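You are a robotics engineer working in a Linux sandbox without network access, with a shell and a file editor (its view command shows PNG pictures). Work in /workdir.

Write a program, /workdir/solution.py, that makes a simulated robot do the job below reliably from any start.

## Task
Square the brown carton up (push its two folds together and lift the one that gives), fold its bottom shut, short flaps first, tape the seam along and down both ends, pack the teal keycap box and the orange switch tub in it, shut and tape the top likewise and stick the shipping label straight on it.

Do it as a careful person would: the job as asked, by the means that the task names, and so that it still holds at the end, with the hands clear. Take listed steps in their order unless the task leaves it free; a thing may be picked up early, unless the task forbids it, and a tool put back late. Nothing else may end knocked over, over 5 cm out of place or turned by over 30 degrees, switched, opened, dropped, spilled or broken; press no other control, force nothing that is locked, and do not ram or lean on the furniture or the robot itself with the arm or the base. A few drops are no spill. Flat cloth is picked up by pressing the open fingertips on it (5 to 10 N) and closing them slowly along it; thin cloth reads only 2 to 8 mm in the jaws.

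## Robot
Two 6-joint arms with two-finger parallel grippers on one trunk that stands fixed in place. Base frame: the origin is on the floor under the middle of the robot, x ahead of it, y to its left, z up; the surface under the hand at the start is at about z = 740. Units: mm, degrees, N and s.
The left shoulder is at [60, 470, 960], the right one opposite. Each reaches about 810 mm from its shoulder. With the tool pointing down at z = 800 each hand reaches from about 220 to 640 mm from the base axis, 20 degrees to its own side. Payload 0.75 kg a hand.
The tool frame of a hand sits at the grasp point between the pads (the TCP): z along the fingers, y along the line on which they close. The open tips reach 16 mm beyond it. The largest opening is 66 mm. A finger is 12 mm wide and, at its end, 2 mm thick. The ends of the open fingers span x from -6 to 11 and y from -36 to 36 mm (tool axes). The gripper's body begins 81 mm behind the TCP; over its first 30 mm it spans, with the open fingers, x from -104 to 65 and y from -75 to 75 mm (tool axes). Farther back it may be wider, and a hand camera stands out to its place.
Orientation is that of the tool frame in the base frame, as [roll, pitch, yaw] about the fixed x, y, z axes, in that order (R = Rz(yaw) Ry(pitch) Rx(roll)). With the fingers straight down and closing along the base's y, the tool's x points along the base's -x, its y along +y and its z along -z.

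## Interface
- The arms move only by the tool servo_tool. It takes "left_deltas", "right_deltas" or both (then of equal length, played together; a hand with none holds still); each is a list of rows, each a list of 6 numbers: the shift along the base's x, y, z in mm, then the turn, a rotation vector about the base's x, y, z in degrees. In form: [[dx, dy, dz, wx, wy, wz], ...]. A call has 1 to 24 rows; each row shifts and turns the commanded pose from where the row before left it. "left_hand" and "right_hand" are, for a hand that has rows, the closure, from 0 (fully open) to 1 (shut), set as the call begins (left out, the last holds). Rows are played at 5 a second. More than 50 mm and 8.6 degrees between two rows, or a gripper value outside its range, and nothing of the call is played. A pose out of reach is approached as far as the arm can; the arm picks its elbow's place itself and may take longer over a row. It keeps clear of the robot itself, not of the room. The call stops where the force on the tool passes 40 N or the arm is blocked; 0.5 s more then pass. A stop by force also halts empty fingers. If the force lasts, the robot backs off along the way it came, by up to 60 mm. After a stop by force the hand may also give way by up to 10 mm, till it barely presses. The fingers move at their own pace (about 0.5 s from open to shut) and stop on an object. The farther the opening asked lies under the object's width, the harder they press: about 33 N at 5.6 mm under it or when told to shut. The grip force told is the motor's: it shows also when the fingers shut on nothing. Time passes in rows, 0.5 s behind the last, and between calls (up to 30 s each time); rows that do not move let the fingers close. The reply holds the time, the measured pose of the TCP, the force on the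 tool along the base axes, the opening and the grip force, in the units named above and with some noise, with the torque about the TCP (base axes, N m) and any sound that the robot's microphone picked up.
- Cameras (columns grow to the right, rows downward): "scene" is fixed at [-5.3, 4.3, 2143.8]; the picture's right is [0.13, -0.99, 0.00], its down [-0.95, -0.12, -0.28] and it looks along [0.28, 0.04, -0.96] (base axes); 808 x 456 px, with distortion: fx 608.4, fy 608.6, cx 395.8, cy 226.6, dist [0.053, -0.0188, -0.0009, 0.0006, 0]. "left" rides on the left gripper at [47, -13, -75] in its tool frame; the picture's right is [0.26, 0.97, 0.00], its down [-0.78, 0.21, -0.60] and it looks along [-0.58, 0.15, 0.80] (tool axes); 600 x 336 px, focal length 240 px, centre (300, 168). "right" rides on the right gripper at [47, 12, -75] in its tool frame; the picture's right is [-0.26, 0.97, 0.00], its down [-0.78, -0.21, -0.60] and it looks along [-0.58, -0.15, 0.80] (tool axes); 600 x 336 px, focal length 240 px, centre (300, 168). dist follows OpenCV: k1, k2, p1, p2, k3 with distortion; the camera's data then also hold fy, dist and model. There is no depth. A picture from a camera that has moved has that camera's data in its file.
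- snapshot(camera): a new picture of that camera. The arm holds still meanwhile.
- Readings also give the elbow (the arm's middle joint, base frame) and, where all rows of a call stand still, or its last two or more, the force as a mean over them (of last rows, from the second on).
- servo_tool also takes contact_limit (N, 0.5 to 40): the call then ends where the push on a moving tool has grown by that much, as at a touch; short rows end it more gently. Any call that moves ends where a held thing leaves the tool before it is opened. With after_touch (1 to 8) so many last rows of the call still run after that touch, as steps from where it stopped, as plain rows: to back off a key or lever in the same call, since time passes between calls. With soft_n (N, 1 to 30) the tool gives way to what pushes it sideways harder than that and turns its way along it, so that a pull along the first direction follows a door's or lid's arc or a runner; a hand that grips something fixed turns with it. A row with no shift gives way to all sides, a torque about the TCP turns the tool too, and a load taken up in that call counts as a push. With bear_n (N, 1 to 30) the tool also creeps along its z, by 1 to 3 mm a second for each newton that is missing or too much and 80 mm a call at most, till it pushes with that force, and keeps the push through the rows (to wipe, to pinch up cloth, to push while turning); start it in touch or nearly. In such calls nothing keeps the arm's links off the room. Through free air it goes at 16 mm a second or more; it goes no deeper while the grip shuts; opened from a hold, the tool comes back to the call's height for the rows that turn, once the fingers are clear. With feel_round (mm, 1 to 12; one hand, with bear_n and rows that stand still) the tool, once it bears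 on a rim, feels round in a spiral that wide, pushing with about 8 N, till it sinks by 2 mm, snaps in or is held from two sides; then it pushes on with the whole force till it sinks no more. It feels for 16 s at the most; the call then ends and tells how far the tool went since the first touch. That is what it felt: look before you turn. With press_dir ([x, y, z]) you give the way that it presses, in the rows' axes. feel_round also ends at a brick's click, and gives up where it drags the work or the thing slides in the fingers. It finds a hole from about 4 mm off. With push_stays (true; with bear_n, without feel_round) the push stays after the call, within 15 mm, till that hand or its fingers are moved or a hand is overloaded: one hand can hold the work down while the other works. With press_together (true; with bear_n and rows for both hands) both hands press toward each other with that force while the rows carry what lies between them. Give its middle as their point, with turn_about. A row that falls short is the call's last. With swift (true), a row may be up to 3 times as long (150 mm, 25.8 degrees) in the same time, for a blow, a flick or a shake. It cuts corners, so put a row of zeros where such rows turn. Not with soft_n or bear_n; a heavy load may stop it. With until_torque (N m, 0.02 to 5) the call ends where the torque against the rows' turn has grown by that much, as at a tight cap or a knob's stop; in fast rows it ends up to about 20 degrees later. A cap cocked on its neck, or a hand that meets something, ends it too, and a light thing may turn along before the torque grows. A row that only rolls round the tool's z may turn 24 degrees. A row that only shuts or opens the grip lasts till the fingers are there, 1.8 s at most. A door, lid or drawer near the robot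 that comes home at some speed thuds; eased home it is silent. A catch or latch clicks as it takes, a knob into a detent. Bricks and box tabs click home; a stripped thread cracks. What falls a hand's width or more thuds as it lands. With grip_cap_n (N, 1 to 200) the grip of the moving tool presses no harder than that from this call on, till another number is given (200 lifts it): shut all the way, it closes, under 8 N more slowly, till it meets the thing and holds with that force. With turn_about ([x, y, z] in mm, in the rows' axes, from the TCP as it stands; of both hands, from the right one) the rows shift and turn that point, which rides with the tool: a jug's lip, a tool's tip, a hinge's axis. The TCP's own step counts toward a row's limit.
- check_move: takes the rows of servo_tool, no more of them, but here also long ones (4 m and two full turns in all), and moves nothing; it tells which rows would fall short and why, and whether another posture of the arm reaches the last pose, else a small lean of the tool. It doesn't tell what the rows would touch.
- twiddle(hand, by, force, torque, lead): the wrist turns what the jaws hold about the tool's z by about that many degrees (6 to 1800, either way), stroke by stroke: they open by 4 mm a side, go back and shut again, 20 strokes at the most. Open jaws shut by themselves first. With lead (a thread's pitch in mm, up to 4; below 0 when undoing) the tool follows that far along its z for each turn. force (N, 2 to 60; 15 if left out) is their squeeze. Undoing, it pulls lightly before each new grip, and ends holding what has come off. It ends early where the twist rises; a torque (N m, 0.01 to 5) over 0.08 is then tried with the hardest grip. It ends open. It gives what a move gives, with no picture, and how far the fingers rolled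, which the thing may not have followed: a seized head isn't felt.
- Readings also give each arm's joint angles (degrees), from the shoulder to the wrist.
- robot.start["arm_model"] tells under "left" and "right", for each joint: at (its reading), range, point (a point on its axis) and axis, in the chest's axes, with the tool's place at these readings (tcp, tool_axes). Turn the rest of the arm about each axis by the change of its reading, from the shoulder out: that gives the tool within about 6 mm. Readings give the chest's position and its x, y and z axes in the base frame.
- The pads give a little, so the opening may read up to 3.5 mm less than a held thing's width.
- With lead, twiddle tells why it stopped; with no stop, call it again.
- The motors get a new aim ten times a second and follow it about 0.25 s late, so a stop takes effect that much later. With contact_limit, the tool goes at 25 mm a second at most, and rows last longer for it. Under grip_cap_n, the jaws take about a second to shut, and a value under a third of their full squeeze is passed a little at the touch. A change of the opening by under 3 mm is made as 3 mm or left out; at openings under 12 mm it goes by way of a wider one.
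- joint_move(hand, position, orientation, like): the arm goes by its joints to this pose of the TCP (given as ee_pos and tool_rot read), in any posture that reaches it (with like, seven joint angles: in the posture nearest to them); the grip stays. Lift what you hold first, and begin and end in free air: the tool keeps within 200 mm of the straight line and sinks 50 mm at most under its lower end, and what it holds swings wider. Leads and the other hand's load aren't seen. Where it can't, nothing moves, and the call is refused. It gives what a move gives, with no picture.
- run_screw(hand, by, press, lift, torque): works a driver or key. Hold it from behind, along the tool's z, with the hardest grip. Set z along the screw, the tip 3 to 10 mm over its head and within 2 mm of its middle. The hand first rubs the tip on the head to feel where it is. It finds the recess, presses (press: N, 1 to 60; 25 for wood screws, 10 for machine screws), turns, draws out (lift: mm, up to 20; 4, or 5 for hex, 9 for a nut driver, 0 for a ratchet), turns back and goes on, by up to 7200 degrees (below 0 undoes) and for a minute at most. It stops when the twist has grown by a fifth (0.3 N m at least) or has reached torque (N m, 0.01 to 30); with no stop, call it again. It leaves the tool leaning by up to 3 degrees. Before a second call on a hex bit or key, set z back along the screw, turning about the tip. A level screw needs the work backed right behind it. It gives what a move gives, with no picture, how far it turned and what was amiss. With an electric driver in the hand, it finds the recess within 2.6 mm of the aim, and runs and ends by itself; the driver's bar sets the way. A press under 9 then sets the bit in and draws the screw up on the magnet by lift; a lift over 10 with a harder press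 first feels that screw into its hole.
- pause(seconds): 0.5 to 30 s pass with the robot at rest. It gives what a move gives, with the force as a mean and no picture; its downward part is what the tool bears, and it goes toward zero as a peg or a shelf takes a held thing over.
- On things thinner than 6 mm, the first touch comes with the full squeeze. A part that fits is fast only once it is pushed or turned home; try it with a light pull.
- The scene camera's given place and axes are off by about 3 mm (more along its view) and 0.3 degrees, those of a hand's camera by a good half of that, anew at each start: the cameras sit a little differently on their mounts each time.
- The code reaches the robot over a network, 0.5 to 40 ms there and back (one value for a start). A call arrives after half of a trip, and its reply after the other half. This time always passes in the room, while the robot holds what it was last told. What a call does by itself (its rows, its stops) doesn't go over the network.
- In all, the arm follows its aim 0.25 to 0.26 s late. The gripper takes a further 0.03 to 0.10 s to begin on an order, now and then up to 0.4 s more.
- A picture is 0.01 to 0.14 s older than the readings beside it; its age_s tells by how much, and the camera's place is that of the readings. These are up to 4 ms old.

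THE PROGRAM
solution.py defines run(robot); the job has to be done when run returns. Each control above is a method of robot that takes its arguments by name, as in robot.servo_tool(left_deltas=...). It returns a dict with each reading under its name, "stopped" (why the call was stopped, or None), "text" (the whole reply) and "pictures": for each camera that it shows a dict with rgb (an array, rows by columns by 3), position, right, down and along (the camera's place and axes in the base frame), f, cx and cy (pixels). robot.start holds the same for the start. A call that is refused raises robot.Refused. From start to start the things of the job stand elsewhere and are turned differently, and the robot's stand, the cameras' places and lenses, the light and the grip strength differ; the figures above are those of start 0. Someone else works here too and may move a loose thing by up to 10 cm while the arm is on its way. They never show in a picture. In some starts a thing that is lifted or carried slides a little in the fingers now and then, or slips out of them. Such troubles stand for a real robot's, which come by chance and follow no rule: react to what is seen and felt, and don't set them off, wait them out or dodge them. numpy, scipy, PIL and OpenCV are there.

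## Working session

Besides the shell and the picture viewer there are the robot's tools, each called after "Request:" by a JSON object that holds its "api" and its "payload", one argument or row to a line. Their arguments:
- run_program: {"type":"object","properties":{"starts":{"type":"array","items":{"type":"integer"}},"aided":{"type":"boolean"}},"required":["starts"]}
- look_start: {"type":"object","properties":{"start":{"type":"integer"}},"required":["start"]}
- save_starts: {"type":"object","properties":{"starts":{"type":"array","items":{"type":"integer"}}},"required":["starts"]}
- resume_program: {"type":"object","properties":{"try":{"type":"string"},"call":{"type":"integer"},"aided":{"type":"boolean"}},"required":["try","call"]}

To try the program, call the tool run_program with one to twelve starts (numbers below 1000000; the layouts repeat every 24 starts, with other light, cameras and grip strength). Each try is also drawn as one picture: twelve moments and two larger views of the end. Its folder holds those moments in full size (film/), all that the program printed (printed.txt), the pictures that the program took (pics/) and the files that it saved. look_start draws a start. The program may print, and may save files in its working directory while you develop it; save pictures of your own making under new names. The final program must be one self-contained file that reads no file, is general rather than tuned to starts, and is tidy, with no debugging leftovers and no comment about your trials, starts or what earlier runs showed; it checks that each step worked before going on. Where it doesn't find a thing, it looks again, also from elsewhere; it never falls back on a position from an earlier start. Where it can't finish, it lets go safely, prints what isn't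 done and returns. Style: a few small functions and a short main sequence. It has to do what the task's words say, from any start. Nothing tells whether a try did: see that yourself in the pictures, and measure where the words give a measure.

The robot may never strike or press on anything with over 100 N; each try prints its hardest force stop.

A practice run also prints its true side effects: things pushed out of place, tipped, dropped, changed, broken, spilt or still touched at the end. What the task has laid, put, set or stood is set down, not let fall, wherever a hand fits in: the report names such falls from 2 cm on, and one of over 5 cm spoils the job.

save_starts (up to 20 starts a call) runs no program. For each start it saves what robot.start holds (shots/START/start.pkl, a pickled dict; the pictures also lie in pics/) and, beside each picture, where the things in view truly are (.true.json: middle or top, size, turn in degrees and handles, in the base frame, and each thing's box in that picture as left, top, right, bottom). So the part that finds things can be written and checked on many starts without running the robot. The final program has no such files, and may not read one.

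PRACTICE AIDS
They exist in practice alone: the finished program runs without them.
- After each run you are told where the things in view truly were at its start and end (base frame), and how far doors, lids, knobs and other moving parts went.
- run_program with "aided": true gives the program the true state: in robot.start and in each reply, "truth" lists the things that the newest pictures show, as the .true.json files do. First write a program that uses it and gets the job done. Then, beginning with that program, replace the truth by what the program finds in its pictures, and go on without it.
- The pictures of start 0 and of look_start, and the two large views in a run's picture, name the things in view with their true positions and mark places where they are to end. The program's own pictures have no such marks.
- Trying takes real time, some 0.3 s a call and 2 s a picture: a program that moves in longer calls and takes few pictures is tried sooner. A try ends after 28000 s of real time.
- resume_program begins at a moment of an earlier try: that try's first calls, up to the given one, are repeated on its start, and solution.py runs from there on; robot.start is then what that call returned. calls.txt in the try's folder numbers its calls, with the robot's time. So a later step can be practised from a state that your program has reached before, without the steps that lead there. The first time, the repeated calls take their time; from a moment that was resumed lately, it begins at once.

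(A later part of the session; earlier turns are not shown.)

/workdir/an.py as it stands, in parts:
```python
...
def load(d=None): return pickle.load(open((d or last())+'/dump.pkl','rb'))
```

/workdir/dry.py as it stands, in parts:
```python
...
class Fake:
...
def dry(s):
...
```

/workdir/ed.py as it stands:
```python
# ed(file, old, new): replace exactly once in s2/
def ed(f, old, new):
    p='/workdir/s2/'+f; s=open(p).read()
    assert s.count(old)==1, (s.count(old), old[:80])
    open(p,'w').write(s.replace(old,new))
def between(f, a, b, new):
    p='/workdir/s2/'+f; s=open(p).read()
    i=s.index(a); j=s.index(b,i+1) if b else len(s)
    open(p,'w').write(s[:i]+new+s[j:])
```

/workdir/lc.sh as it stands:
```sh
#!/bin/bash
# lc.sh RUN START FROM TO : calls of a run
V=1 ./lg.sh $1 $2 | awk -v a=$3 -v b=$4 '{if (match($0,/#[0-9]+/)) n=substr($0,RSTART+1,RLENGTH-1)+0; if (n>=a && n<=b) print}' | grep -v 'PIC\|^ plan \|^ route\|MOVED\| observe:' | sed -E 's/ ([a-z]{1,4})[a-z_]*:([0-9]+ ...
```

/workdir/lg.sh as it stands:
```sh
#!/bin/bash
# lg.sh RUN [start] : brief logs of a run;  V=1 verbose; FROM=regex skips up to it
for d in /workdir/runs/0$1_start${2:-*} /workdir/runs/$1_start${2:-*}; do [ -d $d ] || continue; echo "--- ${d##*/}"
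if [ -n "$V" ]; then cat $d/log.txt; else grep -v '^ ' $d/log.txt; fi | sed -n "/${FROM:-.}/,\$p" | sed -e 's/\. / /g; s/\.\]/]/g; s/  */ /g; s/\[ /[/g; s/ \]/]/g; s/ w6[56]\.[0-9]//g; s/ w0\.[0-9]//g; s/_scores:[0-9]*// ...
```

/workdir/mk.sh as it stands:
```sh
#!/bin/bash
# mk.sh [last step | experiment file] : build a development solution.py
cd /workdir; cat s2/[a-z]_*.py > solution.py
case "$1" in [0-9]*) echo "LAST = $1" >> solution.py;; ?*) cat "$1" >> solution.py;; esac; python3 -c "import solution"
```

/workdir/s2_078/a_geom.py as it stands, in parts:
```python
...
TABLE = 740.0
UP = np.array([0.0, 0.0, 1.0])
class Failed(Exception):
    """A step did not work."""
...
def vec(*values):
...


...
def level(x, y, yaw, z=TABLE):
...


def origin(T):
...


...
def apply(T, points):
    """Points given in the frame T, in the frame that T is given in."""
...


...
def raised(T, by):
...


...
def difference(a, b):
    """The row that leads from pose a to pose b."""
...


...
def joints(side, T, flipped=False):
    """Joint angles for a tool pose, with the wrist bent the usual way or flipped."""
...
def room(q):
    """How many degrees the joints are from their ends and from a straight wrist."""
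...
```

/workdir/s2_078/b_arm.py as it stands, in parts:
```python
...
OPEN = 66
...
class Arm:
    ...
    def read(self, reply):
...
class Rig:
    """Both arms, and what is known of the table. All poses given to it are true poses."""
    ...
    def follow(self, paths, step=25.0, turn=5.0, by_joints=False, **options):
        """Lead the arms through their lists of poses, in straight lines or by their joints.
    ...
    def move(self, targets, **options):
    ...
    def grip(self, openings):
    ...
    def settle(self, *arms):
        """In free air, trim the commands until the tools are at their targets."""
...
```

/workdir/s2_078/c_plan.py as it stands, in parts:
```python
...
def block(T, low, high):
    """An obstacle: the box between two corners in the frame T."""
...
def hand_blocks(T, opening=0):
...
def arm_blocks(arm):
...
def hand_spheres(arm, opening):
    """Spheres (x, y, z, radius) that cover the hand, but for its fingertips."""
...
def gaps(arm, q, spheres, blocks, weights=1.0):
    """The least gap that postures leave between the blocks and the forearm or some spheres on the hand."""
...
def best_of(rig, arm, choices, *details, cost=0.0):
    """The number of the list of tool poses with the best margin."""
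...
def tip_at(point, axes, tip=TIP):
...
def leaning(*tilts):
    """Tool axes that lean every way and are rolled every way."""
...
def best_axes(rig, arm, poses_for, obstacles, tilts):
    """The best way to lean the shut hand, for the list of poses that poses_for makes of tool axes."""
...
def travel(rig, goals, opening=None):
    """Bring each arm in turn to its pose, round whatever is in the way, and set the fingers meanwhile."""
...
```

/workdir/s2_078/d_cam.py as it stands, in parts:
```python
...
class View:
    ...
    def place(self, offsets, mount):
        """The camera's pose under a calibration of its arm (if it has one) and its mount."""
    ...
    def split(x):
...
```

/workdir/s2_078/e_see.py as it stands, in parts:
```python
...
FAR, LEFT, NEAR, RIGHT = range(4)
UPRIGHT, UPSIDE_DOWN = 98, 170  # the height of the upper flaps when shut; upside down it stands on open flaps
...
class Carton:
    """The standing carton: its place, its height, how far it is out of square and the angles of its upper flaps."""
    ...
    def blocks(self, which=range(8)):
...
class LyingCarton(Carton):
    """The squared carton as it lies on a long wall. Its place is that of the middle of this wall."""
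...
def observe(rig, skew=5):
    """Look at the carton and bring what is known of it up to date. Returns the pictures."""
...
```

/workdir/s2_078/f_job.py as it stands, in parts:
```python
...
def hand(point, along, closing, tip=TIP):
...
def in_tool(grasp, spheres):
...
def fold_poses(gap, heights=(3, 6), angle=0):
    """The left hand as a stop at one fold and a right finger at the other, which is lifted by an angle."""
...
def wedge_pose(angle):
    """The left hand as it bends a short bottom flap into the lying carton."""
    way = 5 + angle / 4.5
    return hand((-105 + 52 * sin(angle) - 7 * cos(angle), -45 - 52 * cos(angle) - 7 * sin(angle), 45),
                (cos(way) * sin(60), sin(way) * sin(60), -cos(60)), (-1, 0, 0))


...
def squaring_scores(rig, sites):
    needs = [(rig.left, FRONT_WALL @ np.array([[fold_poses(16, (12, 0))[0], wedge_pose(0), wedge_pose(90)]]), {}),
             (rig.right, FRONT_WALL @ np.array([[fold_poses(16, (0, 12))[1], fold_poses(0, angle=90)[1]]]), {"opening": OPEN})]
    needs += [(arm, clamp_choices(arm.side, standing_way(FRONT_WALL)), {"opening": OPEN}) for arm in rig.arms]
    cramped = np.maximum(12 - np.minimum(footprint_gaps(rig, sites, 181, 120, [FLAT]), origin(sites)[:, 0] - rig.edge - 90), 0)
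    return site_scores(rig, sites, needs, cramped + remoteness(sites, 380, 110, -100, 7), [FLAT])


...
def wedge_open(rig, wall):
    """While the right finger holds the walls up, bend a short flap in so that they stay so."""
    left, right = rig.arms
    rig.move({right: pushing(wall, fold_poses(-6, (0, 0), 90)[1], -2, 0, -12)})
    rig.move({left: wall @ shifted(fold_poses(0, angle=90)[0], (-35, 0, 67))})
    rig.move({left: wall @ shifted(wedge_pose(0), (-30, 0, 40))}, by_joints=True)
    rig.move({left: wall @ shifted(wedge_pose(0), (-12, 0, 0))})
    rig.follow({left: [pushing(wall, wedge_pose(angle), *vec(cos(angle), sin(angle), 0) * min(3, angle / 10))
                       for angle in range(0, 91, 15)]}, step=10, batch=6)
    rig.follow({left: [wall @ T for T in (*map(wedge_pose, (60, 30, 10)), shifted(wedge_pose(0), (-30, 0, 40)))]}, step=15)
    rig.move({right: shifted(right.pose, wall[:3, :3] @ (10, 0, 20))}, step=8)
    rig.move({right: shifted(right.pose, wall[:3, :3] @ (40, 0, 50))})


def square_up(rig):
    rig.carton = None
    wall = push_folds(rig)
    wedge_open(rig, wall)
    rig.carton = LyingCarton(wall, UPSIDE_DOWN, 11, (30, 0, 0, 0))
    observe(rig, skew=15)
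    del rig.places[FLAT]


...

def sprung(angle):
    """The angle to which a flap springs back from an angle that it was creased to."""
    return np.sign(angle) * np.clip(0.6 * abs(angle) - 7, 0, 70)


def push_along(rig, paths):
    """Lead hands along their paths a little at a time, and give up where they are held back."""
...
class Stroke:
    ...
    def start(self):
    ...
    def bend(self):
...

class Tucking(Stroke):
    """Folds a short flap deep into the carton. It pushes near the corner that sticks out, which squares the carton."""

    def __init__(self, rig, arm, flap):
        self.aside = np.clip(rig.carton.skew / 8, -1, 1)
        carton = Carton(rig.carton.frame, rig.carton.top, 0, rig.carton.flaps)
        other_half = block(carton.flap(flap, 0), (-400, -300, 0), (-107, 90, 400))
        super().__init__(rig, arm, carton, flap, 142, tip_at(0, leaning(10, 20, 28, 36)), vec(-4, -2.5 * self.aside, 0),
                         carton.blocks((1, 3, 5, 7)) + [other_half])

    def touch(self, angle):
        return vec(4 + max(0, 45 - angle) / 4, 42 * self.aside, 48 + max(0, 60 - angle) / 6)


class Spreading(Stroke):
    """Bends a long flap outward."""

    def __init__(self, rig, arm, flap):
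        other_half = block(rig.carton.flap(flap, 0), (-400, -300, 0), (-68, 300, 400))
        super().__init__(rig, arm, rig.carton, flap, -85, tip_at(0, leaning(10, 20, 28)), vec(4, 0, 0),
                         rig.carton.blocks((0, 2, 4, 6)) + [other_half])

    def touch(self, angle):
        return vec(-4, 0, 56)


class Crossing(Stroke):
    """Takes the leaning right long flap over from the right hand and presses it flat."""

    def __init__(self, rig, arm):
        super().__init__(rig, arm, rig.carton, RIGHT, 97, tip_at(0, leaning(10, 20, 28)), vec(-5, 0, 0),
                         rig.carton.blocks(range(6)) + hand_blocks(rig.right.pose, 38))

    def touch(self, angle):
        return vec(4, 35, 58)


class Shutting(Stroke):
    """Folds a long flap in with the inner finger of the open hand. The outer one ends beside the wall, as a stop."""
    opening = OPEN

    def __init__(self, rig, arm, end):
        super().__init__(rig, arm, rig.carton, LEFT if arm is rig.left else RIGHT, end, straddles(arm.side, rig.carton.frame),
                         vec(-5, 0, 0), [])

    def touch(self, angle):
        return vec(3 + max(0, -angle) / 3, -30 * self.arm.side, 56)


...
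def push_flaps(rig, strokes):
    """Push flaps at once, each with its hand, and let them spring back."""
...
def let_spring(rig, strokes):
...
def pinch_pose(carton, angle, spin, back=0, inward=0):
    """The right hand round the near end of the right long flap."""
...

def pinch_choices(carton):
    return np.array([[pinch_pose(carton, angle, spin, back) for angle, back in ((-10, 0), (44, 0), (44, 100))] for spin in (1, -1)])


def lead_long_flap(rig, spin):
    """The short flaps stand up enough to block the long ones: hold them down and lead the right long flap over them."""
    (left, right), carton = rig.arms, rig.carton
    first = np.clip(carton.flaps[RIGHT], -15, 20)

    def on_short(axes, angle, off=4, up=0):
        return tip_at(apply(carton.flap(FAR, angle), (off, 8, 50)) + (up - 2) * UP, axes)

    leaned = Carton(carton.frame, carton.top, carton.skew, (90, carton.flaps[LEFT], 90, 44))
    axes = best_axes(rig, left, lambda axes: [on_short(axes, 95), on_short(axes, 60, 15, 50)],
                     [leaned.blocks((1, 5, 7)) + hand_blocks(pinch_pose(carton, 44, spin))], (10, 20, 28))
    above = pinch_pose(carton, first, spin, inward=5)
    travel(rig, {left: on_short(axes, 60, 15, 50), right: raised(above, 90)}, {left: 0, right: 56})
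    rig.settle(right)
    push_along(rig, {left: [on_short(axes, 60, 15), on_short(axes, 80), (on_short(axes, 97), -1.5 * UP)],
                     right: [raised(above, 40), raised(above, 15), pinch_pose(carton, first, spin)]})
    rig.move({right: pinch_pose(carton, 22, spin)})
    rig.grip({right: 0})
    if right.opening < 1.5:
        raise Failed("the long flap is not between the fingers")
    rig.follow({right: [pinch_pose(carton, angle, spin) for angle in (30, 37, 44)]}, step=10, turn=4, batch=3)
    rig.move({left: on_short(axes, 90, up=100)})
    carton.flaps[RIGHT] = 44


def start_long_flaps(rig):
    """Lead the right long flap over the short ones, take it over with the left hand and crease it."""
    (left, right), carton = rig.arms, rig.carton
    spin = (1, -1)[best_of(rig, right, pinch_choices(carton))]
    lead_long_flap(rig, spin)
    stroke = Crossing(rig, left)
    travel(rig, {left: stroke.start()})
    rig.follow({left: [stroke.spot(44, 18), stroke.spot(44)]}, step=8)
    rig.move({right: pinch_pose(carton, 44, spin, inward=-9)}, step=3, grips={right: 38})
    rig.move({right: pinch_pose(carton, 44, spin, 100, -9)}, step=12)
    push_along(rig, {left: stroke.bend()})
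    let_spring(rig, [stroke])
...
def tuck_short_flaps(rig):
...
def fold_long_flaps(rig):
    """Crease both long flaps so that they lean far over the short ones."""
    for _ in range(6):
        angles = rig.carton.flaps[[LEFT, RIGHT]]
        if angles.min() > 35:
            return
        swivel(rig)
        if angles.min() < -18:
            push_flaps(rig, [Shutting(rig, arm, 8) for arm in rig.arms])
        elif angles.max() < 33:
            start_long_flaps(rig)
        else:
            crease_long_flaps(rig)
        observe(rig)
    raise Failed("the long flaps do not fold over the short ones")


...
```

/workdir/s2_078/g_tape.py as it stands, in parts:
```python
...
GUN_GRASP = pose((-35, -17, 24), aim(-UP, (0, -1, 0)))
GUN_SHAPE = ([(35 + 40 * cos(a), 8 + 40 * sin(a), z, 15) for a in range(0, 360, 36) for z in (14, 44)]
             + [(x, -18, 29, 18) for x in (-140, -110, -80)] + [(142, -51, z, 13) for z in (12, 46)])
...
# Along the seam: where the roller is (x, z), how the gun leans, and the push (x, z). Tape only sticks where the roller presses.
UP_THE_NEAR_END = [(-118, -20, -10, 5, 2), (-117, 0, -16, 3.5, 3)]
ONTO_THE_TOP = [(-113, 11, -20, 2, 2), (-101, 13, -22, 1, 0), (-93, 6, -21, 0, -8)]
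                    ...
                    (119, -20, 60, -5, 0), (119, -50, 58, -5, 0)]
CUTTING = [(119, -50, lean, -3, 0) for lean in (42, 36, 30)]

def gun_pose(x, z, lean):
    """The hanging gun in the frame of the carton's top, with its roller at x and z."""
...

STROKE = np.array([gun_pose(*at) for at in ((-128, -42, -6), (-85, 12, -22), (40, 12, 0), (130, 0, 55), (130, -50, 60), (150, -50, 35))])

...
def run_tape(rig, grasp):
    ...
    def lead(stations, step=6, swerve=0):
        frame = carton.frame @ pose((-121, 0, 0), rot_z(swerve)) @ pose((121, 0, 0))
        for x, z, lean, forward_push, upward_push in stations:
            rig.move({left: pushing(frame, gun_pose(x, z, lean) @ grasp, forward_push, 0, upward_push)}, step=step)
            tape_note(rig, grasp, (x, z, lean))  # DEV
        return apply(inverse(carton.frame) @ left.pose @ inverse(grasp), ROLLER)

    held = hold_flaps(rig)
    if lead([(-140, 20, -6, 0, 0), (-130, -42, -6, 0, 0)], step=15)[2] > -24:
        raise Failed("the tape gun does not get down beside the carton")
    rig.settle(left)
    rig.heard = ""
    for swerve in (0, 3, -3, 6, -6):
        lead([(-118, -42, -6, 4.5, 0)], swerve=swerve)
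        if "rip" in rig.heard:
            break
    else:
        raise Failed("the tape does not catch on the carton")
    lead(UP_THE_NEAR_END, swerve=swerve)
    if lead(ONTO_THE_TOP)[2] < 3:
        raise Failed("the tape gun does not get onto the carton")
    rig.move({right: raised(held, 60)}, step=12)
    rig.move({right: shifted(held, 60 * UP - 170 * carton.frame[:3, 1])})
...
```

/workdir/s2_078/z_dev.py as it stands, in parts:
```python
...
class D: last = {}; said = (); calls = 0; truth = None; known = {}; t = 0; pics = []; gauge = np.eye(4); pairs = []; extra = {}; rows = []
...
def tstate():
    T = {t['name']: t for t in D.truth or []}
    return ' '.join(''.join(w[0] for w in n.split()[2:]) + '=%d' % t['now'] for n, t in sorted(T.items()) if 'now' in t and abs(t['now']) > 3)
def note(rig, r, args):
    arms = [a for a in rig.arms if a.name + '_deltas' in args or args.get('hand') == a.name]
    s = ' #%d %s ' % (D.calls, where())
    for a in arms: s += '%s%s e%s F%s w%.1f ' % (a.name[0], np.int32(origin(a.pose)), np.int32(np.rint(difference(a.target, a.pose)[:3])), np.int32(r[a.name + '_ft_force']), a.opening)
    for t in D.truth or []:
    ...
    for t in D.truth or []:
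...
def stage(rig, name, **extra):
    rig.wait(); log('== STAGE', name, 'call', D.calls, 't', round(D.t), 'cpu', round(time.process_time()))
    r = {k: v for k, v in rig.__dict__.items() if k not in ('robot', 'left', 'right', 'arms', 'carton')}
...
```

```bash
cd /workdir; ls -t ex | head -12; for r in 072_start0 073_start0 074_start5 076_start0; do echo "=== $r"; grep -c "pinch_pose" runs/$r/solution.py; done; W=190 ./lc.sh 76 0 500 560 | grep "lead\|star\|crea" | sed -E 's/ (bw|lw|rw|.bf)=[0-9]+//g; s/ F\[[^]]*\]//g' | cut -c1-140 | head -36
```

```text
catch.py
c0.py
e24.py
e23.py
lib4.py
e22.py
e20.py
e21.py
e19.py
e18.py
e17.py
e16.py
=== 072_start0
9
=== 073_start0
0
=== 074_start5
0
=== 076_start0
9
 #503 lead1528 l[420 76 933] e[2 3 0] ftf=-13 ltf=69 rtf=66
 #504 lead1528 r[335 -63 944] e[-2 0 -3] w56.0 ftf=-13 ltf=69 rtf=66
 #505 lead1529 r[338 -65 947] e[1 -1 0] w56.0 ftf=-13 ltf=69 rtf=66
 #506 lead1529 r[337 -64 947] e[0 0 1] w56.0 ftf=-13 ltf=69 rtf=66
 #507 lead1530 l[411 69 858] e[4 2 0] r[337 -63 871] e[0 0 -1] w56.0 ftf=-13 ltf=69 rtf=74
 #508 lead1530 l[409 68 843] e[3 2 0] r[338 -65 858] e[-1 3 1] w56.0 ftf=-13 ltf=75 rtf=93
 #509 lead1532 r[336 -60 856] e[0 1 1] w56.0 ftf=-13 ltf=87 rtf=94
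 #510 lead1533 r[335 -60 856] e[0 2 0] w2.3 btf=19 ftf=-13 ltf=77 rtf=95
 #511 lead1536 r[333 -56 855] e[1 -1 5] w3.2 btf=24 ftf=-13 ltf=77 rtf=96
 #512 lead1536 r[330 -53 850] e[-2 2 0] w2.6 btf=39 ftf=-13 ltf=82 rtf=96
 #513 lead1537 l[405 68 948] e[0 2 0] btf=40 ftf=-13 ltf=83 rtf=96
plan star1546 l -9
 #514 star1547 l[415 16 953] e[3 15 -5] btf=40 ftf=-13 ltf=83 rtf=94
 #515 star1547 l[413 2 956] e[2 2 -1] btf=40 ftf=-13 ltf=83 rtf=93
 #516 star1548 l[408 11 897] e[3 -2 3] btf=41 ftf=-13 ltf=83 rtf=92
 #517 star1549 r[336 -61 855] e[0 -1 -2] w38.3 btf=37 ftf=-13 ltf=92 rtf=92
 #518 star1550 r[247 -58 900] e[0 -1 -3] w38.3 btf=37 ftf=-13 ltf=89 rtf=90
 #519 star1551 l[405 16 896] e[3 -1 6] btf=41 ftf=-13 ltf=83 rtf=90
 #520 star1551 l[402 22 885] e[2 -1 5] btf=52 ftf=-13 ltf=85 rtf=89
 #521 star1551 l[399 26 875] e[2 -2 5] btf=63 ftf=-13 ltf=86 rtf=89
 #522 star1551 l[397 28 862] e[2 -2 4] btf=76 ftf=-13 ltf=88 rtf=89
 #523 star1551 l[397 29 850] e[2 -2 4] btf=90 ftf=-13 ltf=89 rtf=89
 #524 star1552 btf=90 ftf=-13 ltf=89 rtf=89
 #525 star1552 l[410 9 953] e[2 2 -2] btf=45 ftf=-13 ltf=84 rtf=88
 #532 crea1560 r[424 -29 943] e[-2 0 -1] btf=45 ftf=-13 ltf=84 rtf=88
 #533 crea1561 r[425 -29 890] e[-1 -2 -3] btf=45 ftf=-13 ltf=84 rtf=88
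 #534 crea1562 r[415 -14 873] e[-2 -1 -3] btf=48 ftf=-13 ltf=84 rtf=88
 #535 crea1562 r[412 -7 864] e[-2 0 -2] btf=58 ftf=-13 ltf=86 rtf=88
 #536 crea1562 r[410 -1 855] e[-2 2 -1] btf=68 ftf=-13 ltf=87 rtf=89
 #537 crea1562 r[409 1 846] e[-2 3 0] btf=78 ftf=-13 ltf=88 rtf=89
 #538 crea1562 r[408 2 836] e[-2 3 1] btf=88 ftf=-13 ltf=89 rtf=89
 #539 crea1560 l[318 185 934] e[3 1 0] btf=89 ftf=-13 ltf=89 rtf=89
 #540 crea1561 l[318 183 885] e[3 1 1] btf=89 ftf=-13 ltf=89 rtf=89
 #541 crea1562 l[334 157 890] e[2 4 -1] btf=89 ftf=4 ltf=89 rtf=89
 #542 crea1562 l[346 136 885] e[3 4 -2] btf=90 ftf=25 ltf=89 rtf=89
 #543 crea1562 l[355 119 872] e[3 5 -2] btf=90 ftf=49 ltf=89 rtf=89
```

```bash
cd /workdir; sed -n '/^def pinch_pose/,/^def swivel/p' s2_072/f_job.py | head -60; for s in 0 2 3 4 5 6; do FROM="== stand_up\|STAGE stand_up" W=130 ./lg.sh 72 $s | grep -v "^site\|^find\|^route" | head -7; done
```

```text
def pinch_pose(carton, angle, spin, back=0, inward=0):
    """The right hand round the near end of the right long flap."""
    return carton.flap(RIGHT, angle) @ hand((-inward, -56 - back * sin(50), 10 + back * cos(50)), (0, sin(50), -cos(50)), (spin, 0, 0))


def start_long_flaps(rig):
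    """The short flaps stand up enough to block the long ones: hold them down, lead one long flap over them and crease it."""
    (left, right), carton = rig.arms, rig.carton
    spin, first = max((1, -1), key=lambda spin: -pinch_pose(carton, 0, spin)[2, 0]), np.clip(carton.flaps[RIGHT], -15, 20)
    pinching = hand_blocks(pinch_pose(carton, 42, spin))

    def on_short(axes, angle, off=4, up=0):
        return tip_at(apply(carton.flap(FAR, angle), (off, 8, 50)) + (up - 2) * UP, axes)

    leaned = Carton(carton.frame, carton.top, carton.skew, (90, carton.flaps[LEFT], 90, 42))
    axes = best_axes(rig, left, lambda axes: [on_short(axes, 95), on_short(axes, 60, 15, 50)],
                     [leaned.blocks((1, 5, 7)) + pinching], (10, 20, 28))
    above = pinch_pose(carton, first, spin, inward=5)
    travel(rig, {left: on_short(axes, 60, 15, 50), right: raised(above, 90)}, {left: 0, right: 56})
    rig.settle(right)
    rig.follow({left: [on_short(axes, 60, 15), on_short(axes, 80), (on_short(axes, 97), -1.5 * UP)],
                right: [raised(above, 40), raised(above, 15), pinch_pose(carton, first, spin)]}, step=10)
    rig.move({right: pinch_pose(carton, 22, spin)})
    rig.grip({right: 0})
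    if right.opening < 1.5:
        raise Failed("the long flap is not between the fingers")
    rig.follow({right: [pinch_pose(carton, angle, spin) for angle in (30, 37, 44)]}, step=10, turn=4, batch=3)
    rig.move({left: on_short(axes, 90, up=100)})
    carton.flaps[RIGHT] = 44
    pusher = Pusher(rig, left, RIGHT, 95, pinching)
    travel(rig, {left: pusher.reach()[0]})
    rig.follow({left: pusher.reach()[1:]}, step=12)
    rig.grip({right: 16})
    rig.move({right: pinch_pose(carton, 42, spin, back=110)}, step=12)
    rig.follow({left: pusher.bend(9)}, step=10, batch=6)
    rig.follow({left: pusher.release()}, step=14)
    carton.flaps[RIGHT] = sprung(95)


def tuck_short_flaps(rig):
    for _ in range(3):
        if rig.carton.flaps[[FAR, NEAR]].min() > 68 and abs(rig.carton.skew) < 7:
            return
        push_flaps(rig, {rig.left: FAR, rig.right: NEAR}, 145, 4)
        observe(rig, skew=abs(rig.carton.skew) + 8)
    raise Failed("the short flaps do not stay folded")


def fold_long_flaps(rig):
    """Crease both long flaps so that they lean far over the short ones."""
    for _ in range(6):
        angles = rig.carton.flaps[[LEFT, RIGHT]]
        if angles.min() > 35:
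            return
        sides = dict([(rig.left, LEFT), (rig.right, RIGHT)][::1 if angles[0] > angles[1] else -1])
        if angles.min() < -18:
            push_flaps(rig, sides, 6, 4)
        elif angles.max() < 30:
            start_long_flaps(rig)
        else:
--- 072_start0
--- 072_start2
--- 072_start3
--- 072_start4
--- 072_start5
--- 072_start6
```

```bash
cd /workdir; cat > e1.py <<'E'
from ed import *
F='s2/f_job.py'
ed(F,'''    way = 5 + angle / 4.5
''','''    way = 5 + angle / 2.8
''')
ed(F,'''fold_poses(-6, (0, 0), 90)[1], -2, 0, -12)})''','''fold_poses(-6, (0, 0), 90)[1], -2, 0, -24)}, step=6)''')
ed(F,'''                       for angle in range(0, 91, 15)]}, step=10, batch=6)
    rig.follow({left: [wall @ T for T in (*map(wedge_pose, (60, 30, 10))''','''                       for angle in range(0, 116, 23)]}, step=10, batch=3)
    rig.follow({left: [wall @ T for T in (*map(wedge_pose, (85, 55, 20))''')
ed(F,'''wedge_pose(0), wedge_pose(90)]''','''wedge_pose(0), wedge_pose(115)]''')
ed(F,'''LyingCarton(wall, UPSIDE_DOWN, 11, (30, 0, 0, 0))''','''LyingCarton(wall, UPSIDE_DOWN, 6, (50, 0, 0, 0))''')
between(F,'class Tucking(Stroke):','class Spreading(Stroke):','''class Tucking(Stroke):
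    """Folds a short flap into the carton. It pushes a little toward the corner that sticks out, which squares the carton."""
    force = 4

    def __init__(self, rig, arm, flap):
        self.aside = np.clip(rig.carton.skew / 10, -1, 1)
        other_half = block(rig.carton.flap(flap, 0), (-400, -300, 0), (-107, 90, 400))
        super().__init__(rig, arm, rig.carton, flap, 124, tip_at(0, leaning(10, 20, 28, 36)), self.force * vec(-1, -self.aside / 2, 0),
                         rig.carton.blocks((1, 3, 5, 7)) + [other_half])

    def touch(self, angle):
        return vec(4 + max(0, 45 - angle) / 4, 20 * self.aside, 48 + max(0, 60 - angle) / 6)


class Backing(Tucking):
    """Stays behind the wall under a short flap, so that the carton does not slide away from the other hand."""
    force = 0.5

    def touch(self, angle):
        return vec(7, 20 * self.aside, -10)

    def spot(self, angle, off=0, up=0):
        return super().spot(0, off, up)


''')
ed(F,'''tip_at(0, leaning(10, 20, 28)), vec(-5, 0, 0),
                         rig.carton.blocks(range(6)) + hand_blocks(rig.right.pose, 38))''','''tip_at(0, leaning(0, 5, 10)), vec(-4, 0, -2),
                         rig.carton.blocks(range(6)) + hand_blocks(rig.right.pose, 38))''')
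between(F,'def tuck_short_flaps(rig):','def fold_long_flaps(rig):','''def tuck_short_flaps(rig):
    for _ in range(4):
        angles = rig.carton.flaps
        if angles[[FAR, NEAR]].min() > 52 and abs(rig.carton.skew) < 9:
            return
        push_flaps(rig, [(Backing if angles[flap] > angles[other] + 30 else Tucking)(rig, arm, flap)
                         for arm, flap, other in ((rig.left, FAR, NEAR), (rig.right, NEAR, FAR))])
        observe(rig, skew=15)
    raise Failed("the short flaps do not stay folded")


''')
G='s2/g_tape.py'
between(G,'UP_THE_NEAR_END =','CUTTING =','''UP_THE_NEAR_END = [(-118, -20, -22, 4, 2), (-117, 0, -22, 3.5, 3)]
ONTO_THE_TOP = [(-113, 11, -22, 2, 2), (-101, 13, -22, 1, 0), (-93, 6, -21, 0, -7)]
ALONG_THE_TOP = [(-75, 9, 0, 0, -12), (-25, 10, 9, 1, -17), (40, 10, 10, 1, -17), (85, 10, 11, 1, -17)]
DOWN_THE_FAR_END = [(100, 10, 22, 1, -13), (115, 8, 42, 1, -6), (125, -4, 57, 0, 0), (124, -20, 60, 0, 0),
                    (119, -20, 60, -4.5, 0), (119, -50, 58, -4.5, 0)]
''')
ed(G,'((-128, -42, -6), (-85','((-130, -42, -20), (-85')
ed(G,'''lead([(-140, 20, -6, 0, 0), (-130, -42, -6, 0, 0)], step=15)''','''lead([(-140, 20, -12, 0, 0), (-130, -42, -20, 0, 0)], step=15)''')
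ed(G,'''    for swerve in (0, 3, -3, 6, -6):
        lead([(-118, -42, -6, 4.5, 0)], swerve=swerve)
''','''    for push, swerve in ((2.5, 0), (4, 0), (2, 4), (4, 4), (2, -4), (4, -4)):
        lead([(-118, -42, -20, push, 0)], swerve=swerve)
''')
Z='s2/z_dev.py'
ed(Z,'''    return ' '.join(''.join(w[0]''','''    c = T.get('brown carton'); c = 'C%d,%d,%d ' % (*c['centre'][:2], c['yaw']) if c else ''
    return c + ' '.join(''.join(w[0]''')
ed(Z,''''cpu', round(time.process_time()))''',''''cpu', round(time.process_time()), 'MB', __import__('resource').getrusage(0).ru_maxrss // 1024)''')
ed(Z,'''s += '%s%s e%s F%s w%.1f ' % (a.name[0], np.int32(origin(a.pose)), np.int32(np.rint(difference(a.target, a.pose)[:3])), np.int32(r[a.name + '_ft_force']), a.opening)''','''s += '%s%s e%s F%s w%.1f ' % (a.name[0], np.int32(origin(a.pose)), np.int32(np.rint(difference(a.target, a.pose)[:3])), np.int32(r[a.name + '_ft_force']), a.opening); D.grip = max(getattr(D, 'grip', 0), r[a.name + '_gripper_force'])''')
ed(Z,''''MB', __import__''',''''grip', getattr(D, 'grip', 0), 'MB', __import__''')
E
python3 e1.py; ./mk.sh; cat dry.py | head -60; python3 dry.py -v 3 2>&1 | grep -v "^ *route" | cut -c1-150 | tail -70
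```

```text
# dry run of the job on a kinematic stand-in: dry.py [-v] starts...
import sys,os,pickle,glob,types,time,traceback
src=''.join(open(f).read() for f in sorted(glob.glob('/workdir/s2/[a-z]_*.py'))); exec(compile(src,'solution.py','exec'))
V='-v' in sys.argv; SAG=SAG*0; PLAY=PLAY*0; PLAY_BY_LOAD=PLAY_BY_LOAD*0
def log(*a):
    s=' '.join(map(str,a))
    if V or not s.startswith((' ','fold miss','gain','cut')): print('   ',s)
class Fake:
    Refused=ZeroDivisionError
    def __init__(s): s.start=pickle.load(open('/workdir/shots/0/start.pkl','rb')); s.worst={}
    def reply(s):
        r=dict(stopped=None,text='heard: rip snap\n')
        for a in s.rig.arms:
            T=s.T[a.name]; r[a.name+'_ee_pos']=origin(T); r[a.name+'_tool_rot']=Rotation.from_matrix(T[:3,:3]).as_euler('xyz',True); r[a.name+'_grip_width']=max(s.o[a.name],2.4)
            r[a.name+'_joint angles']=[0]*5+[a.aim[4],0]
        return r
    def pause(s,**k): return s.reply()
    def joint_move(s,hand,position,orientation,like): s.T[hand]=pose(position,Rotation.from_euler('xyz',orientation,True).as_matrix()); r=s.reply(); r[hand+'_joint angles'][5]=like[5]; return r
    def servo_tool(s,**k):
        D.calls+=1; P={}
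        for a in s.rig.arms:
            s.o[a.name]=OPEN*(1-k[a.name+'_hand']) if a.name+'_hand' in k else s.o[a.name]; P[a]=[]
            for row in k.get(a.name+'_deltas',[]): s.T[a.name]=stepped(s.T[a.name],np.array(row)); P[a].append(s.T[a.name])
        r=s.reply()
        for a in s.rig.arms: a.read(r)
        for a,Ts in P.items():
            if not Ts: continue
            q=a.joints(np.array(Ts)); sp=np.r_[hand_spheres(a,s.o[a.name])[16:],a.held]
            sets={'furn%d'%i:[b] for i,b in enumerate(s.rig.furniture)}; sets.update({n:[block(T,*b) for b in THINGS[n].boxes] for n,T in s.rig.places.items()})
            sets['arm']=arm_blocks(s.rig.other(a))
            for n,B in sets.items():
                g=gaps(a,q[-1:] if n=='arm' else q,sp,B).min()
                if g<3 and not (n=='furn0' and len(a.held)): key=(where2(),a.name[0],n); s.worst[key]=min(s.worst.get(key,99),round(g))
            if room(q).min()<2: s.worst[(where2(),a.name[0],'room')]=round(room(q).min())
        return r
def where2():
    f=inspect.currentframe().f_back.f_back
    while f.f_code.co_name in SKIP: f=f.f_back
    return f.f_code.co_name
def note(*a): pass
def stage(*a,**k): pass
tape_note=find_note=check_grip=note
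def check_tape(rig): rig.carton.flaps[:]=90
carton_note=note
def votes(*a): return np.ones(99)
def label_on_carton(rig):
    D.lab=not getattr(D,'lab',0); return None if D.lab else np.eye(4)
gun_note=note
def fit(*a): return np.zeros(3),1
def fit_gun(*a): return GUN_GRASP,1
def View(*a): return None
def find(rig,views,name,*a,**k): return rig.places[name]
def _fitted(self,*a): return self,1
Carton.fitted=_fitted
def dry(s):
    fake=Fake(); rig=fake.rig=Rig(fake); fs=sorted(glob.glob('/workdir/lay/%d.pkl'%s)); rig.__dict__.update(pickle.load(open(fs[-1],'rb')))
    rig.furniture=rig.furniture[:4]+[block(pose(shoulder(arm.side)), (-55, -55, -130), (55, 55, 45)) for arm in rig.arms]
    fake.T={a.name:forward(a.side,PARKED[a.name]) for a in rig.arms}; fake.o={a.name:66 for a in rig.arms}
    for a in rig.arms: a.aim=PARKED[a.name]; a.read(fake.reply()); a.command=a.reading
    D.calls=0; t=time.time(); print('start',s,'edge',rig.edge)
    seam [0. 0. 0.] 1 height 0
     plan press:1810 r 19
    cut:  rip snap rip snap rip snap
    site turning_site:1925 [390.  10.] 0 margins [14, 5] score 0 here -3
     plan take_between:1934 l 14
     plan take_between:1934 r 14
     plan views_of_carton:1001 l 19
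     plan views_of_carton:1001 r 19
    site taping_scores:1697 [386.   5.] 27 margins [11, 12, 20, 17, 1, 20] score -1 here -1004
     plan swivel:1644 l 18
     plan views_of_carton:1001 l 19
     plan views_of_carton:1001 r 19
    site taping_scores:1697 [386.   5.] 27 margins [11, 12, 20, 17, 1, 20] score -1 here -1
     plan spread_long_flaps:1965 l 17
     plan spread_long_flaps:1965 r 19
     plan views_of_carton:1001 l 19
     plan views_of_carton:1001 r 19
     plan carry:1160 r 8
     plan views_of_carton:1001 l 19
     plan views_of_carton:1001 l 19
     plan views_of_carton:1001 r 19
    inside keycap box [np.int64(1584), np.int64(1584)]
     plan carry:1160 r 19
     plan views_of_carton:1001 l 19
     plan views_of_carton:1001 l 19
     plan views_of_carton:1001 r 19
    inside switch tub [np.int64(1584), np.int64(1584)]
     plan tuck_short_flaps:1606 l 16
     plan tuck_short_flaps:1606 r 19
     plan views_of_carton:1001 l 19
     plan views_of_carton:1001 r 19
    site taping_scores:1697 [386.   5.] 27 margins [11, 12, 20, 17, 1, 20] score -1 here -1
     plan fold_long_flaps:1620 l 18
     plan fold_long_flaps:1620 r 19
     plan views_of_carton:1001 l 19
     plan views_of_carton:1001 r 19
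    site taping_scores:1697 [386.   5.] 27 margins [11, 12, 20, 17, 1, 20] score -1 here -1
     plan start_long_flaps:1579 r 12
     plan lead_long_flap:1560 l 17
    plan start_long_flaps:1581 l 1
     plan views_of_carton:1001 l 19
     plan views_of_carton:1001 r 19
    site taping_scores:1697 [386.   5.] 27 margins [11, 12, 20, 17, 1, 20] score -1 here -1
     plan crease_long_flaps:1593 l 18
     plan crease_long_flaps:1593 r 19
     plan views_of_carton:1001 l 19
     plan views_of_carton:1001 r 19
    site taping_scores:1697 [386.   5.] 27 margins [11, 12, 20, 17, 1, 20] score -1 here -1
     plan measure_gun:1778 r 17
     plan measure_gun:1778 r 19
     plan hold_flaps:1793 r 20
    seam [0. 0. 0.] 1 height 0
     plan press:1810 r 19
    cut:  rip snap rip snap rip snap
    feeder [-30. 120.   0.] -5 -32
     plan press:1810 l 20
     plan views_of_carton:1001 l 19
     plan views_of_carton:1001 r 19
    feeder [-30. 150.   0.] 1 1
     plan press:1810 l 20
     plan views_of_carton:1001 l 18
     plan views_of_carton:1001 r 19
    feeder [0. 0. 0.] 8 8
     plan take_label:2030 r 18
     plan take_label:2031 r 8
     plan views_of_carton:1001 l 18
     plan press:1810 l 20
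     plan press:1810 l 20
    label [0. 0. 0.] 0.0
    calls 433 cpu 19 Traceback (most recent call last):
  File "/workdir/e1.py", line 3, in <module>
    ed(F,'''    way = 5 + angle / 4.5
    ~~^^^^^^^^^^^^^^^^^^^^^^^^^^^^^^^
    ''','''    way = 5 + angle / 2.8
    ^^^^^^^^^^^^^^^^^^^^^^^^^^^^^^^^
    ''')
    ^^^^
  File "/workdir/ed.py", line 3, in ed
    p='/workdir/s2/'+f; s=open(p).read()
                          ~~~~^^^
FileNotFoundError: [Errno 2] No such file or directory: '/workdir/s2/s2/f_job.py'
```

```bash
cd /workdir; sed -i "s#'s2/#'#" e1.py; python3 e1.py && ./mk.sh && python3 dry.py -v 3 2>&1 | grep "^start\|site\|tuck\|start_long\|calls\|Error\|Fail" | cut -c1-250 | uniq; python3 dry.py 0 4 5 2 2>&1 | cut -c1-250 | grep -v "inside\|seam\|label \|feeder" | uniq
```

```text
start 3 edge 250.0
    site squaring_scores:1257 [370.  85.] -100 margins [15, 13, 11, 11] score -1 here -1004
    site squaring_scores:1257 [370.  85.] -100 margins [15, 13, 11, 11] score -1 here -1
     plan tuck_short_flaps:1618 l 19
     plan tuck_short_flaps:1618 r 18
    site taping_scores:1709 [410.  35.] 27 margins [-1, 5, 20, 16, 1, 20] score -2 here -1009
    site taping_scores:1709 [410.  35.] 27 margins [-1, 5, 20, 16, 1, 20] score -2 here -2
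    plan start_long_flaps:1590 r 2
    plan start_long_flaps:1592 l -999
    TROUBLE fold_flaps the left hand cannot get to where it is needed #107 [('fold_long_flaps', 1634), ('start_long_flaps', 1592)]
    calls 107 cpu 4 
start 0 edge 198.0
    site squaring_scores:1257 [363.  85.] -100 margins [8, 18, 11, 11] score -1 here -1008
    slide clearance 31.0 6 7 [393 160 -68] [ 363   85 -100]
    site squaring_scores:1257 [363.  85.] -100 margins [8, 18, 11, 11] score -1 here -1
    site taping_scores:1709 [380.  80.] 35 margins [-11, -9, 20, 17, -11, 20] score -14 here -1009
    site taping_scores:1709 [380.  80.] 35 margins [-11, -9, 20, 17, -11, 20] score -14 here -14
    plan start_long_flaps:1590 r -10
    site taping_scores:1709 [380.  80.] 35 margins [-11, -9, 20, 17, -11, 20] score -14 here -14
    site turning_site:1937 [380.  70.] 0 margins [14, 14] score 0 here -17
    site taping_scores:1709 [380.  80.] 35 margins [-11, -9, 20, 17, -11, 20] score -14 here -1004
    site taping_scores:1709 [380.  80.] 35 margins [-11, -9, 20, 17, -11, 20] score -14 here -14
    plan carry:1160 r -3
    site taping_scores:1709 [380.  80.] 35 margins [-11, -9, 20, 17, -11, 20] score -14 here -14
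    plan start_long_flaps:1590 r -9
    plan start_long_flaps:1592 l -5
    site taping_scores:1709 [380.  80.] 35 margins [-11, -9, 20, 17, -11, 20] score -14 here -14
    calls 433 cpu 24 wedge_open/l/tape gun:3 run_tape/l/furn1:-8
start 4 edge 306.0
    site squaring_scores:1257 [411.  70.] -100 margins [15, 4, 11, 11] score -2 here -1013
    slide clearance 36.0 11 15 [501 220 -54] [456 145 -62] [ 411   70 -100]
    site squaring_scores:1257 [411.  70.] -100 margins [15, 4, 11, 11] score -2 here -1012
    slide clearance 36.0 7 10 [471 160 -54] [411  85 -92]
    site squaring_scores:1257 [411.  70.] -100 margins [15, 4, 11, 11] score -2 here -1004
    slide clearance 55.0 3 3 [426 100 -84]
    site squaring_scores:1257 [411.  70.] -100 margins [15, 4, 11, 11] score -2 here -2
    site taping_scores:1709 [430.  20.] 23 margins [3, 10, 20, 16, 7, 20] score -2 here -1009
    site taping_scores:1709 [430.  20.] 23 margins [3, 10, 20, 16, 7, 20] score -2 here -2
    plan start_long_flaps:1592 l -999
    TROUBLE fold_flaps the left hand cannot get to where it is needed #120 [('fold_long_flaps', 1634), ('start_long_flaps', 1592)]
    calls 120 cpu 5 
start 5 edge 198.0
    site squaring_scores:1257 [363.  85.] -100 margins [15, 18, 11, 11] score -1 here -1009
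    slide clearance 26.0 16 18 [ 438  310 -119] [ 408  235 -119] [ 363  160 -100] [ 363   85 -100]
    site squaring_scores:1257 [363.  85.] -100 margins [15, 18, 11, 11] score -1 here -1006
    slide clearance 36.0 10 11 [ 408  220 -119] [ 363  145 -100]
    site squaring_scores:1257 [363.  85.] -100 margins [15, 18, 11, 11] score -1 here -1
    site taping_scores:1709 [356.  20.] 31 margins [-15, 8, 20, 17, -2, 20] score -16 here -1009
    site taping_scores:1709 [356.  20.] 31 margins [-15, 8, 20, 17, -2, 20] score -16 here -16
    plan start_long_flaps:1590 r 0
    plan start_long_flaps:1592 l -999
    TROUBLE fold_flaps the left hand cannot get to where it is needed #114 [('fold_long_flaps', 1634), ('start_long_flaps', 1592)]
    calls 114 cpu 7 
start 2 edge 294.0
    site squaring_scores:1257 [399.  70.] -100 margins [15, 18, 11, 11] score -2 here -1021
    slide clearance 23.0 14 20 [ 519  265 -173] [ 459  190 -165] [ 399  115 -124]
    site squaring_scores:1257 [399.  70.] -100 margins [15, 18, 11, 11] score -2 here -1020
    slide clearance 23.0 10 14 [ 474  205 -173] [ 414  130 -132]
    site squaring_scores:1257 [399.  70.] -100 margins [15, 18, 11, 11] score -2 here -2
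    plan stand_up:1409 l -2
    site taping_scores:1709 [430.  20.] 23 margins [3, 10, 20, 16, 7, 20] score -2 here -1009
    site taping_scores:1709 [430.  20.] 23 margins [3, 10, 20, 16, 7, 20] score -2 here -2
    plan start_long_flaps:1592 l -999
    TROUBLE fold_flaps the left hand cannot get to where it is needed #115 [('fold_long_flaps', 1634), ('start_long_flaps', 1592)]
    calls 115 cpu 6 
```

```bash
cd /workdir; cat > e1.py <<'E'
from ed import *
F='f_job.py'
between(F,'class Crossing(Stroke):','class Shutting(Stroke):','')
ed(F,'''                         vec(-5, 0, 0), [])
''','''                         vec(-5, 0, 0), arm_blocks(rig.other(arm)))
''')
between(F,'def pinch_choices(carton):','def tuck_short_flaps(rig):','''def pinch_choices(carton):
    return np.array([[pinch_pose(carton, angle, spin, back) for angle, back in ((-10, 0), (LED, 0), (LED, 100))] for spin in (1, -1)])


def lead_long_flap(rig, spin):
    """The short flaps stand up enough to block the long ones: hold them down and lead the right long flap over them."""
    (left, right), carton = rig.arms, rig.carton
    first = np.clip(carton.flaps[RIGHT], -15, 20)

    def on_short(axes, angle, off=4, up=0):
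        return tip_at(apply(carton.flap(FAR, angle), (off, 8, 50)) + (up - 2) * UP, axes)

    leaned = Carton(carton.frame, carton.top, carton.skew, (90, carton.flaps[LEFT], 90, LED))
    axes = best_axes(rig, left, lambda axes: [on_short(axes, 95), on_short(axes, 50, 15, 50)],
                     [leaned.blocks((1, 5, 7)) + hand_blocks(pinch_pose(carton, LED, spin))], (10, 20, 28))
    above = pinch_pose(carton, first, spin, inward=5)
    travel(rig, {left: on_short(axes, 50, 15, 50), right: raised(above, 90)}, {left: 0, right: 56})
    rig.settle(right)
    push_along(rig, {left: [on_short(axes, 50, 15), on_short(axes, 75), (on_short(axes, 97), -1.5 * UP)],
                     right: [raised(above, 45), raised(above, 18), pinch_pose(carton, first, spin)]})
    rig.move({right: pinch_pose(carton, 22, spin)})
    rig.grip({right: 0})
    if right.opening < 1.5:
        raise Failed("the long flap is not between the fingers")
    rig.follow({right: [pinch_pose(carton, angle, spin) for angle in (31, 40, LED)]}, step=10, turn=4, batch=3)
    rig.move({left: on_short(axes, 90, up=100)})
    carton.flaps[[FAR, NEAR, RIGHT]] = 88, 88, LED


def press_flat(rig, arm):
    """Press the long flap on a hand's side flat and keep it so. Returns the stroke."""
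    stroke = Shutting(rig, arm, 97)
    travel(rig, {arm: stroke.start()}, OPEN)
    rig.move({arm: stroke.spot(stroke.begin, 18)})
    push_along(rig, {arm: stroke.bend()})
    rig.carton.flaps[stroke.flap] = 90
    return stroke


def crease_long_flaps(rig):
    """Press the long flaps flat in turn, while the other hand holds the short flaps down and the carton in place."""
    (left, right), carton = rig.arms, rig.carton
    if carton.flaps[[LEFT, RIGHT]].max() > 33:
        strokes = [press_flat(rig, arm) for arm in rig.arms[::1 if carton.flaps[LEFT] > carton.flaps[RIGHT] else -1]]
    else:
        spin = (1, -1)[best_of(rig, right, pinch_choices(carton))]
        lead_long_flap(rig, spin)
        strokes = [press_flat(rig, left)]
        rig.move({right: pinch_pose(carton, LED - 8, spin, inward=-9)}, step=3, grips={right: 38})
        rig.move({right: pinch_pose(carton, LED - 8, spin, 100, -9)}, step=12)
        carton.flaps[RIGHT] = sprung(LED)
        strokes.append(press_flat(rig, right))
    let_spring(rig, strokes)
    carton.flaps[[FAR, NEAR]] = 88


''')
ed(F,'''        elif angles.max() < 33:
            start_long_flaps(rig)
''','')
ed(F,'''def sprung(angle):''','''LED = 49  # the angle to which the right long flap is led over the short ones


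def sprung(angle):''')
E
python3 e1.py; ./mk.sh; cat > t_x.py <<'E'
import sys; sys.argv=['x']; exec(open('dry.py').read().split("def dry(s)")[0])
fake=Fake(); rig=fake.rig=Rig(fake); rig.__dict__.update(pickle.load(open('lay/3.pkl','rb')))
sp=np.r_[hand_spheres(rig.left,22),in_tool(GUN_GRASP,GUN_SHAPE)]
for site in ((386,5,27),(406,5,23),(360,20,31),(380,40,30)):
  for top in (98,170):
    o=[]
    for lean in (-6,-12,-16,-20):
        T=level(*site,TABLE+top)@gun_pose(-130,-42,lean)@GUN_GRASP; q=joints(1,T,True)
        o.append((int(room(q)),int(gaps(rig.left,q[None],sp,rig.furniture)[0])))
    print(site,top,o,q.round())
E
python3 t_x.py
```

```text
(386, 5, 27) 98 [(39, 13), (40, 2), (39, -4), (38, -12)] [ 84.  32. 110.  26. -54. -36.]
(386, 5, 27) 170 [(29, 80), (30, 73), (31, 67), (32, 59)] [ 84.  22. 109.  31. -45. -43.]
(406, 5, 23) 98 [(39, 20), (40, 9), (41, 2), (40, -3)] [ 80.  30. 114.  16. -54. -30.]
(406, 5, 23) 170 [(28, 86), (29, 75), (30, 68), (31, 60)] [ 80.  19. 112.  19. -44. -34.]
(360, 20, 31) 98 [(42, 8), (41, 0), (39, -5), (38, -12)] [ 89.  32. 109.  36. -57. -42.]
(360, 20, 31) 170 [(32, 60), (34, 60), (35, 60), (36, 59)] [ 89.  22. 108.  42. -48. -51.]
(380, 40, 30) 98 [(43, 12), (43, 1), (42, -4), (40, -12)] [ 85.  29. 115.  30. -58. -37.]
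(380, 40, 30) 170 [(32, 77), (33, 73), (34, 67), (36, 59)] [ 85.  19. 114.  35. -48. -45.]
```

```bash
cd /workdir; cat > e1.py <<'E'
from ed import *
G='g_tape.py'
ed(G,'[(-118, -20, -22, 4, 2), (-117, 0, -22, 3.5, 3)]','[(-118, -20, -15, 4, 2), (-117, 0, -20, 3.5, 3)]')
ed(G,'((-130, -42, -20), (-85','((-128, -42, -8), (-85')
ed(G,'''lead([(-140, 20, -12, 0, 0), (-130, -42, -20, 0, 0)], step=15)''','''lead([(-140, 20, -8, 0, 0), (-130, -42, -8, 0, 0)], step=15)''')
ed(G,'(-118, -42, -20, push, 0)','(-118, -42, -10, push, 0)')
E
python3 e1.py; ./mk.sh;  python3 dry.py 0 3 4 5 2 6 8 2>&1 | cut -c1-200 | grep -v "inside\|seam\|label \|feeder\|slide\|here -10" | uniq
```

```text
start 0 edge 198.0
    site squaring_scores:1257 [363.  85.] -100 margins [8, 18, 11, 11] score -1 here -1
    site taping_scores:1700 [356.  35.] 31 margins [2, 8, 20, 17, 1, 20] score -2 here -2
    site turning_site:1928 [360.  30.] 0 margins [14, 14] score 0 here -15
    site taping_scores:1700 [356.  35.] 31 margins [2, 8, 20, 17, 1, 20] score -2 here -2
    calls 412 cpu 23 wedge_open/l/tape gun:3
start 3 edge 250.0
    site squaring_scores:1257 [370.  85.] -100 margins [15, 13, 11, 11] score -1 here -1
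    site taping_scores:1700 [386.   5.] 27 margins [7, 12, 20, 17, 1, 20] score -1 here -1
    plan crease_long_flaps:1595 r 3
    site taping_scores:1700 [386.   5.] 27 margins [7, 12, 20, 17, 1, 20] score -1 here -1
    site turning_site:1928 [390.  10.] 0 margins [14, 5] score 0 here -3
    site taping_scores:1700 [386.   5.] 27 margins [7, 12, 20, 17, 1, 20] score -1 here -1
    calls 415 cpu 18 
start 4 edge 306.0
    site squaring_scores:1257 [411.  70.] -100 margins [15, 4, 11, 11] score -2 here -2
    site taping_scores:1700 [406.   5.] 23 margins [15, 16, 20, 16, 10, 20] score -1 here -1
    site turning_site:1928 [406.  10.] 0 margins [14, 14] score 0 here -2
    site taping_scores:1700 [406.   5.] 23 margins [15, 16, 20, 16, 10, 20] score -1 here -1
    calls 421 cpu 12 
start 5 edge 198.0
    site squaring_scores:1257 [363.  85.] -100 margins [15, 18, 11, 11] score -1 here -1
    site taping_scores:1700 [356.  35.] 27 margins [1, 15, 20, 17, 16, 20] score -2 here -2
    site turning_site:1928 [360.  30.] 0 margins [14, 14] score 0 here -15
    site taping_scores:1700 [356.  35.] 27 margins [1, 15, 20, 17, 16, 20] score -2 here -2
    calls 417 cpu 20 
start 2 edge 294.0
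    site squaring_scores:1257 [399.  70.] -100 margins [15, 18, 11, 11] score -2 here -2
    plan stand_up:1409 l -2
    site taping_scores:1700 [394.  20.] 27 margins [11, 10, 20, 17, 2, 20] score -1 here -1
    site turning_site:1928 [394.  10.] 0 margins [14, 14] score 0 here -3
    site taping_scores:1700 [394.  20.] 27 margins [11, 10, 20, 17, 2, 20] score -1 here -1
    calls 409 cpu 12 
start 6 edge 198.0
    site squaring_scores:1257 [363.  85.] -100 margins [15, 18, 11, 11] score -1 here -1
    site taping_scores:1700 [368.   5.] 27 margins [0, 15, 20, 17, 7, 20] score -1 here -1
    site turning_site:1928 [360.  10.] 0 margins [14, 14] score 0 here -15
    site taping_scores:1700 [368.   5.] 27 margins [0, 15, 20, 17, 7, 20] score -1 here -1
start 8 edge 250.0
    site squaring_scores:1257 [370.  85.] -100 margins [15, 13, 11, 11] score -1 here -16
    site squaring_scores:1257 [370.  85.] -100 margins [15, 13, 11, 11] score -1 here -1
    plan stand_up:1409 l 1
    site taping_scores:1700 [386.   5.] 27 margins [7, 12, 20, 17, 1, 20] score -1 here -1
    plan crease_long_flaps:1595 r 3
    site taping_scores:1700 [386.   5.] 27 margins [7, 12, 20, 17, 1, 20] score -1 here -1
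    site turning_site:1928 [390.  10.] 0 margins [14, 14] score 0 here -3
    site taping_scores:1700 [386.   5.] 27 margins [7, 12, 20, 17, 1, 20] score -1 here -1
    calls 426 cpu 19 
```

```bash
cd /workdir; ./mk.sh 6; echo "TRIES = 2" >> solution.py
```

```text
(no output)
```

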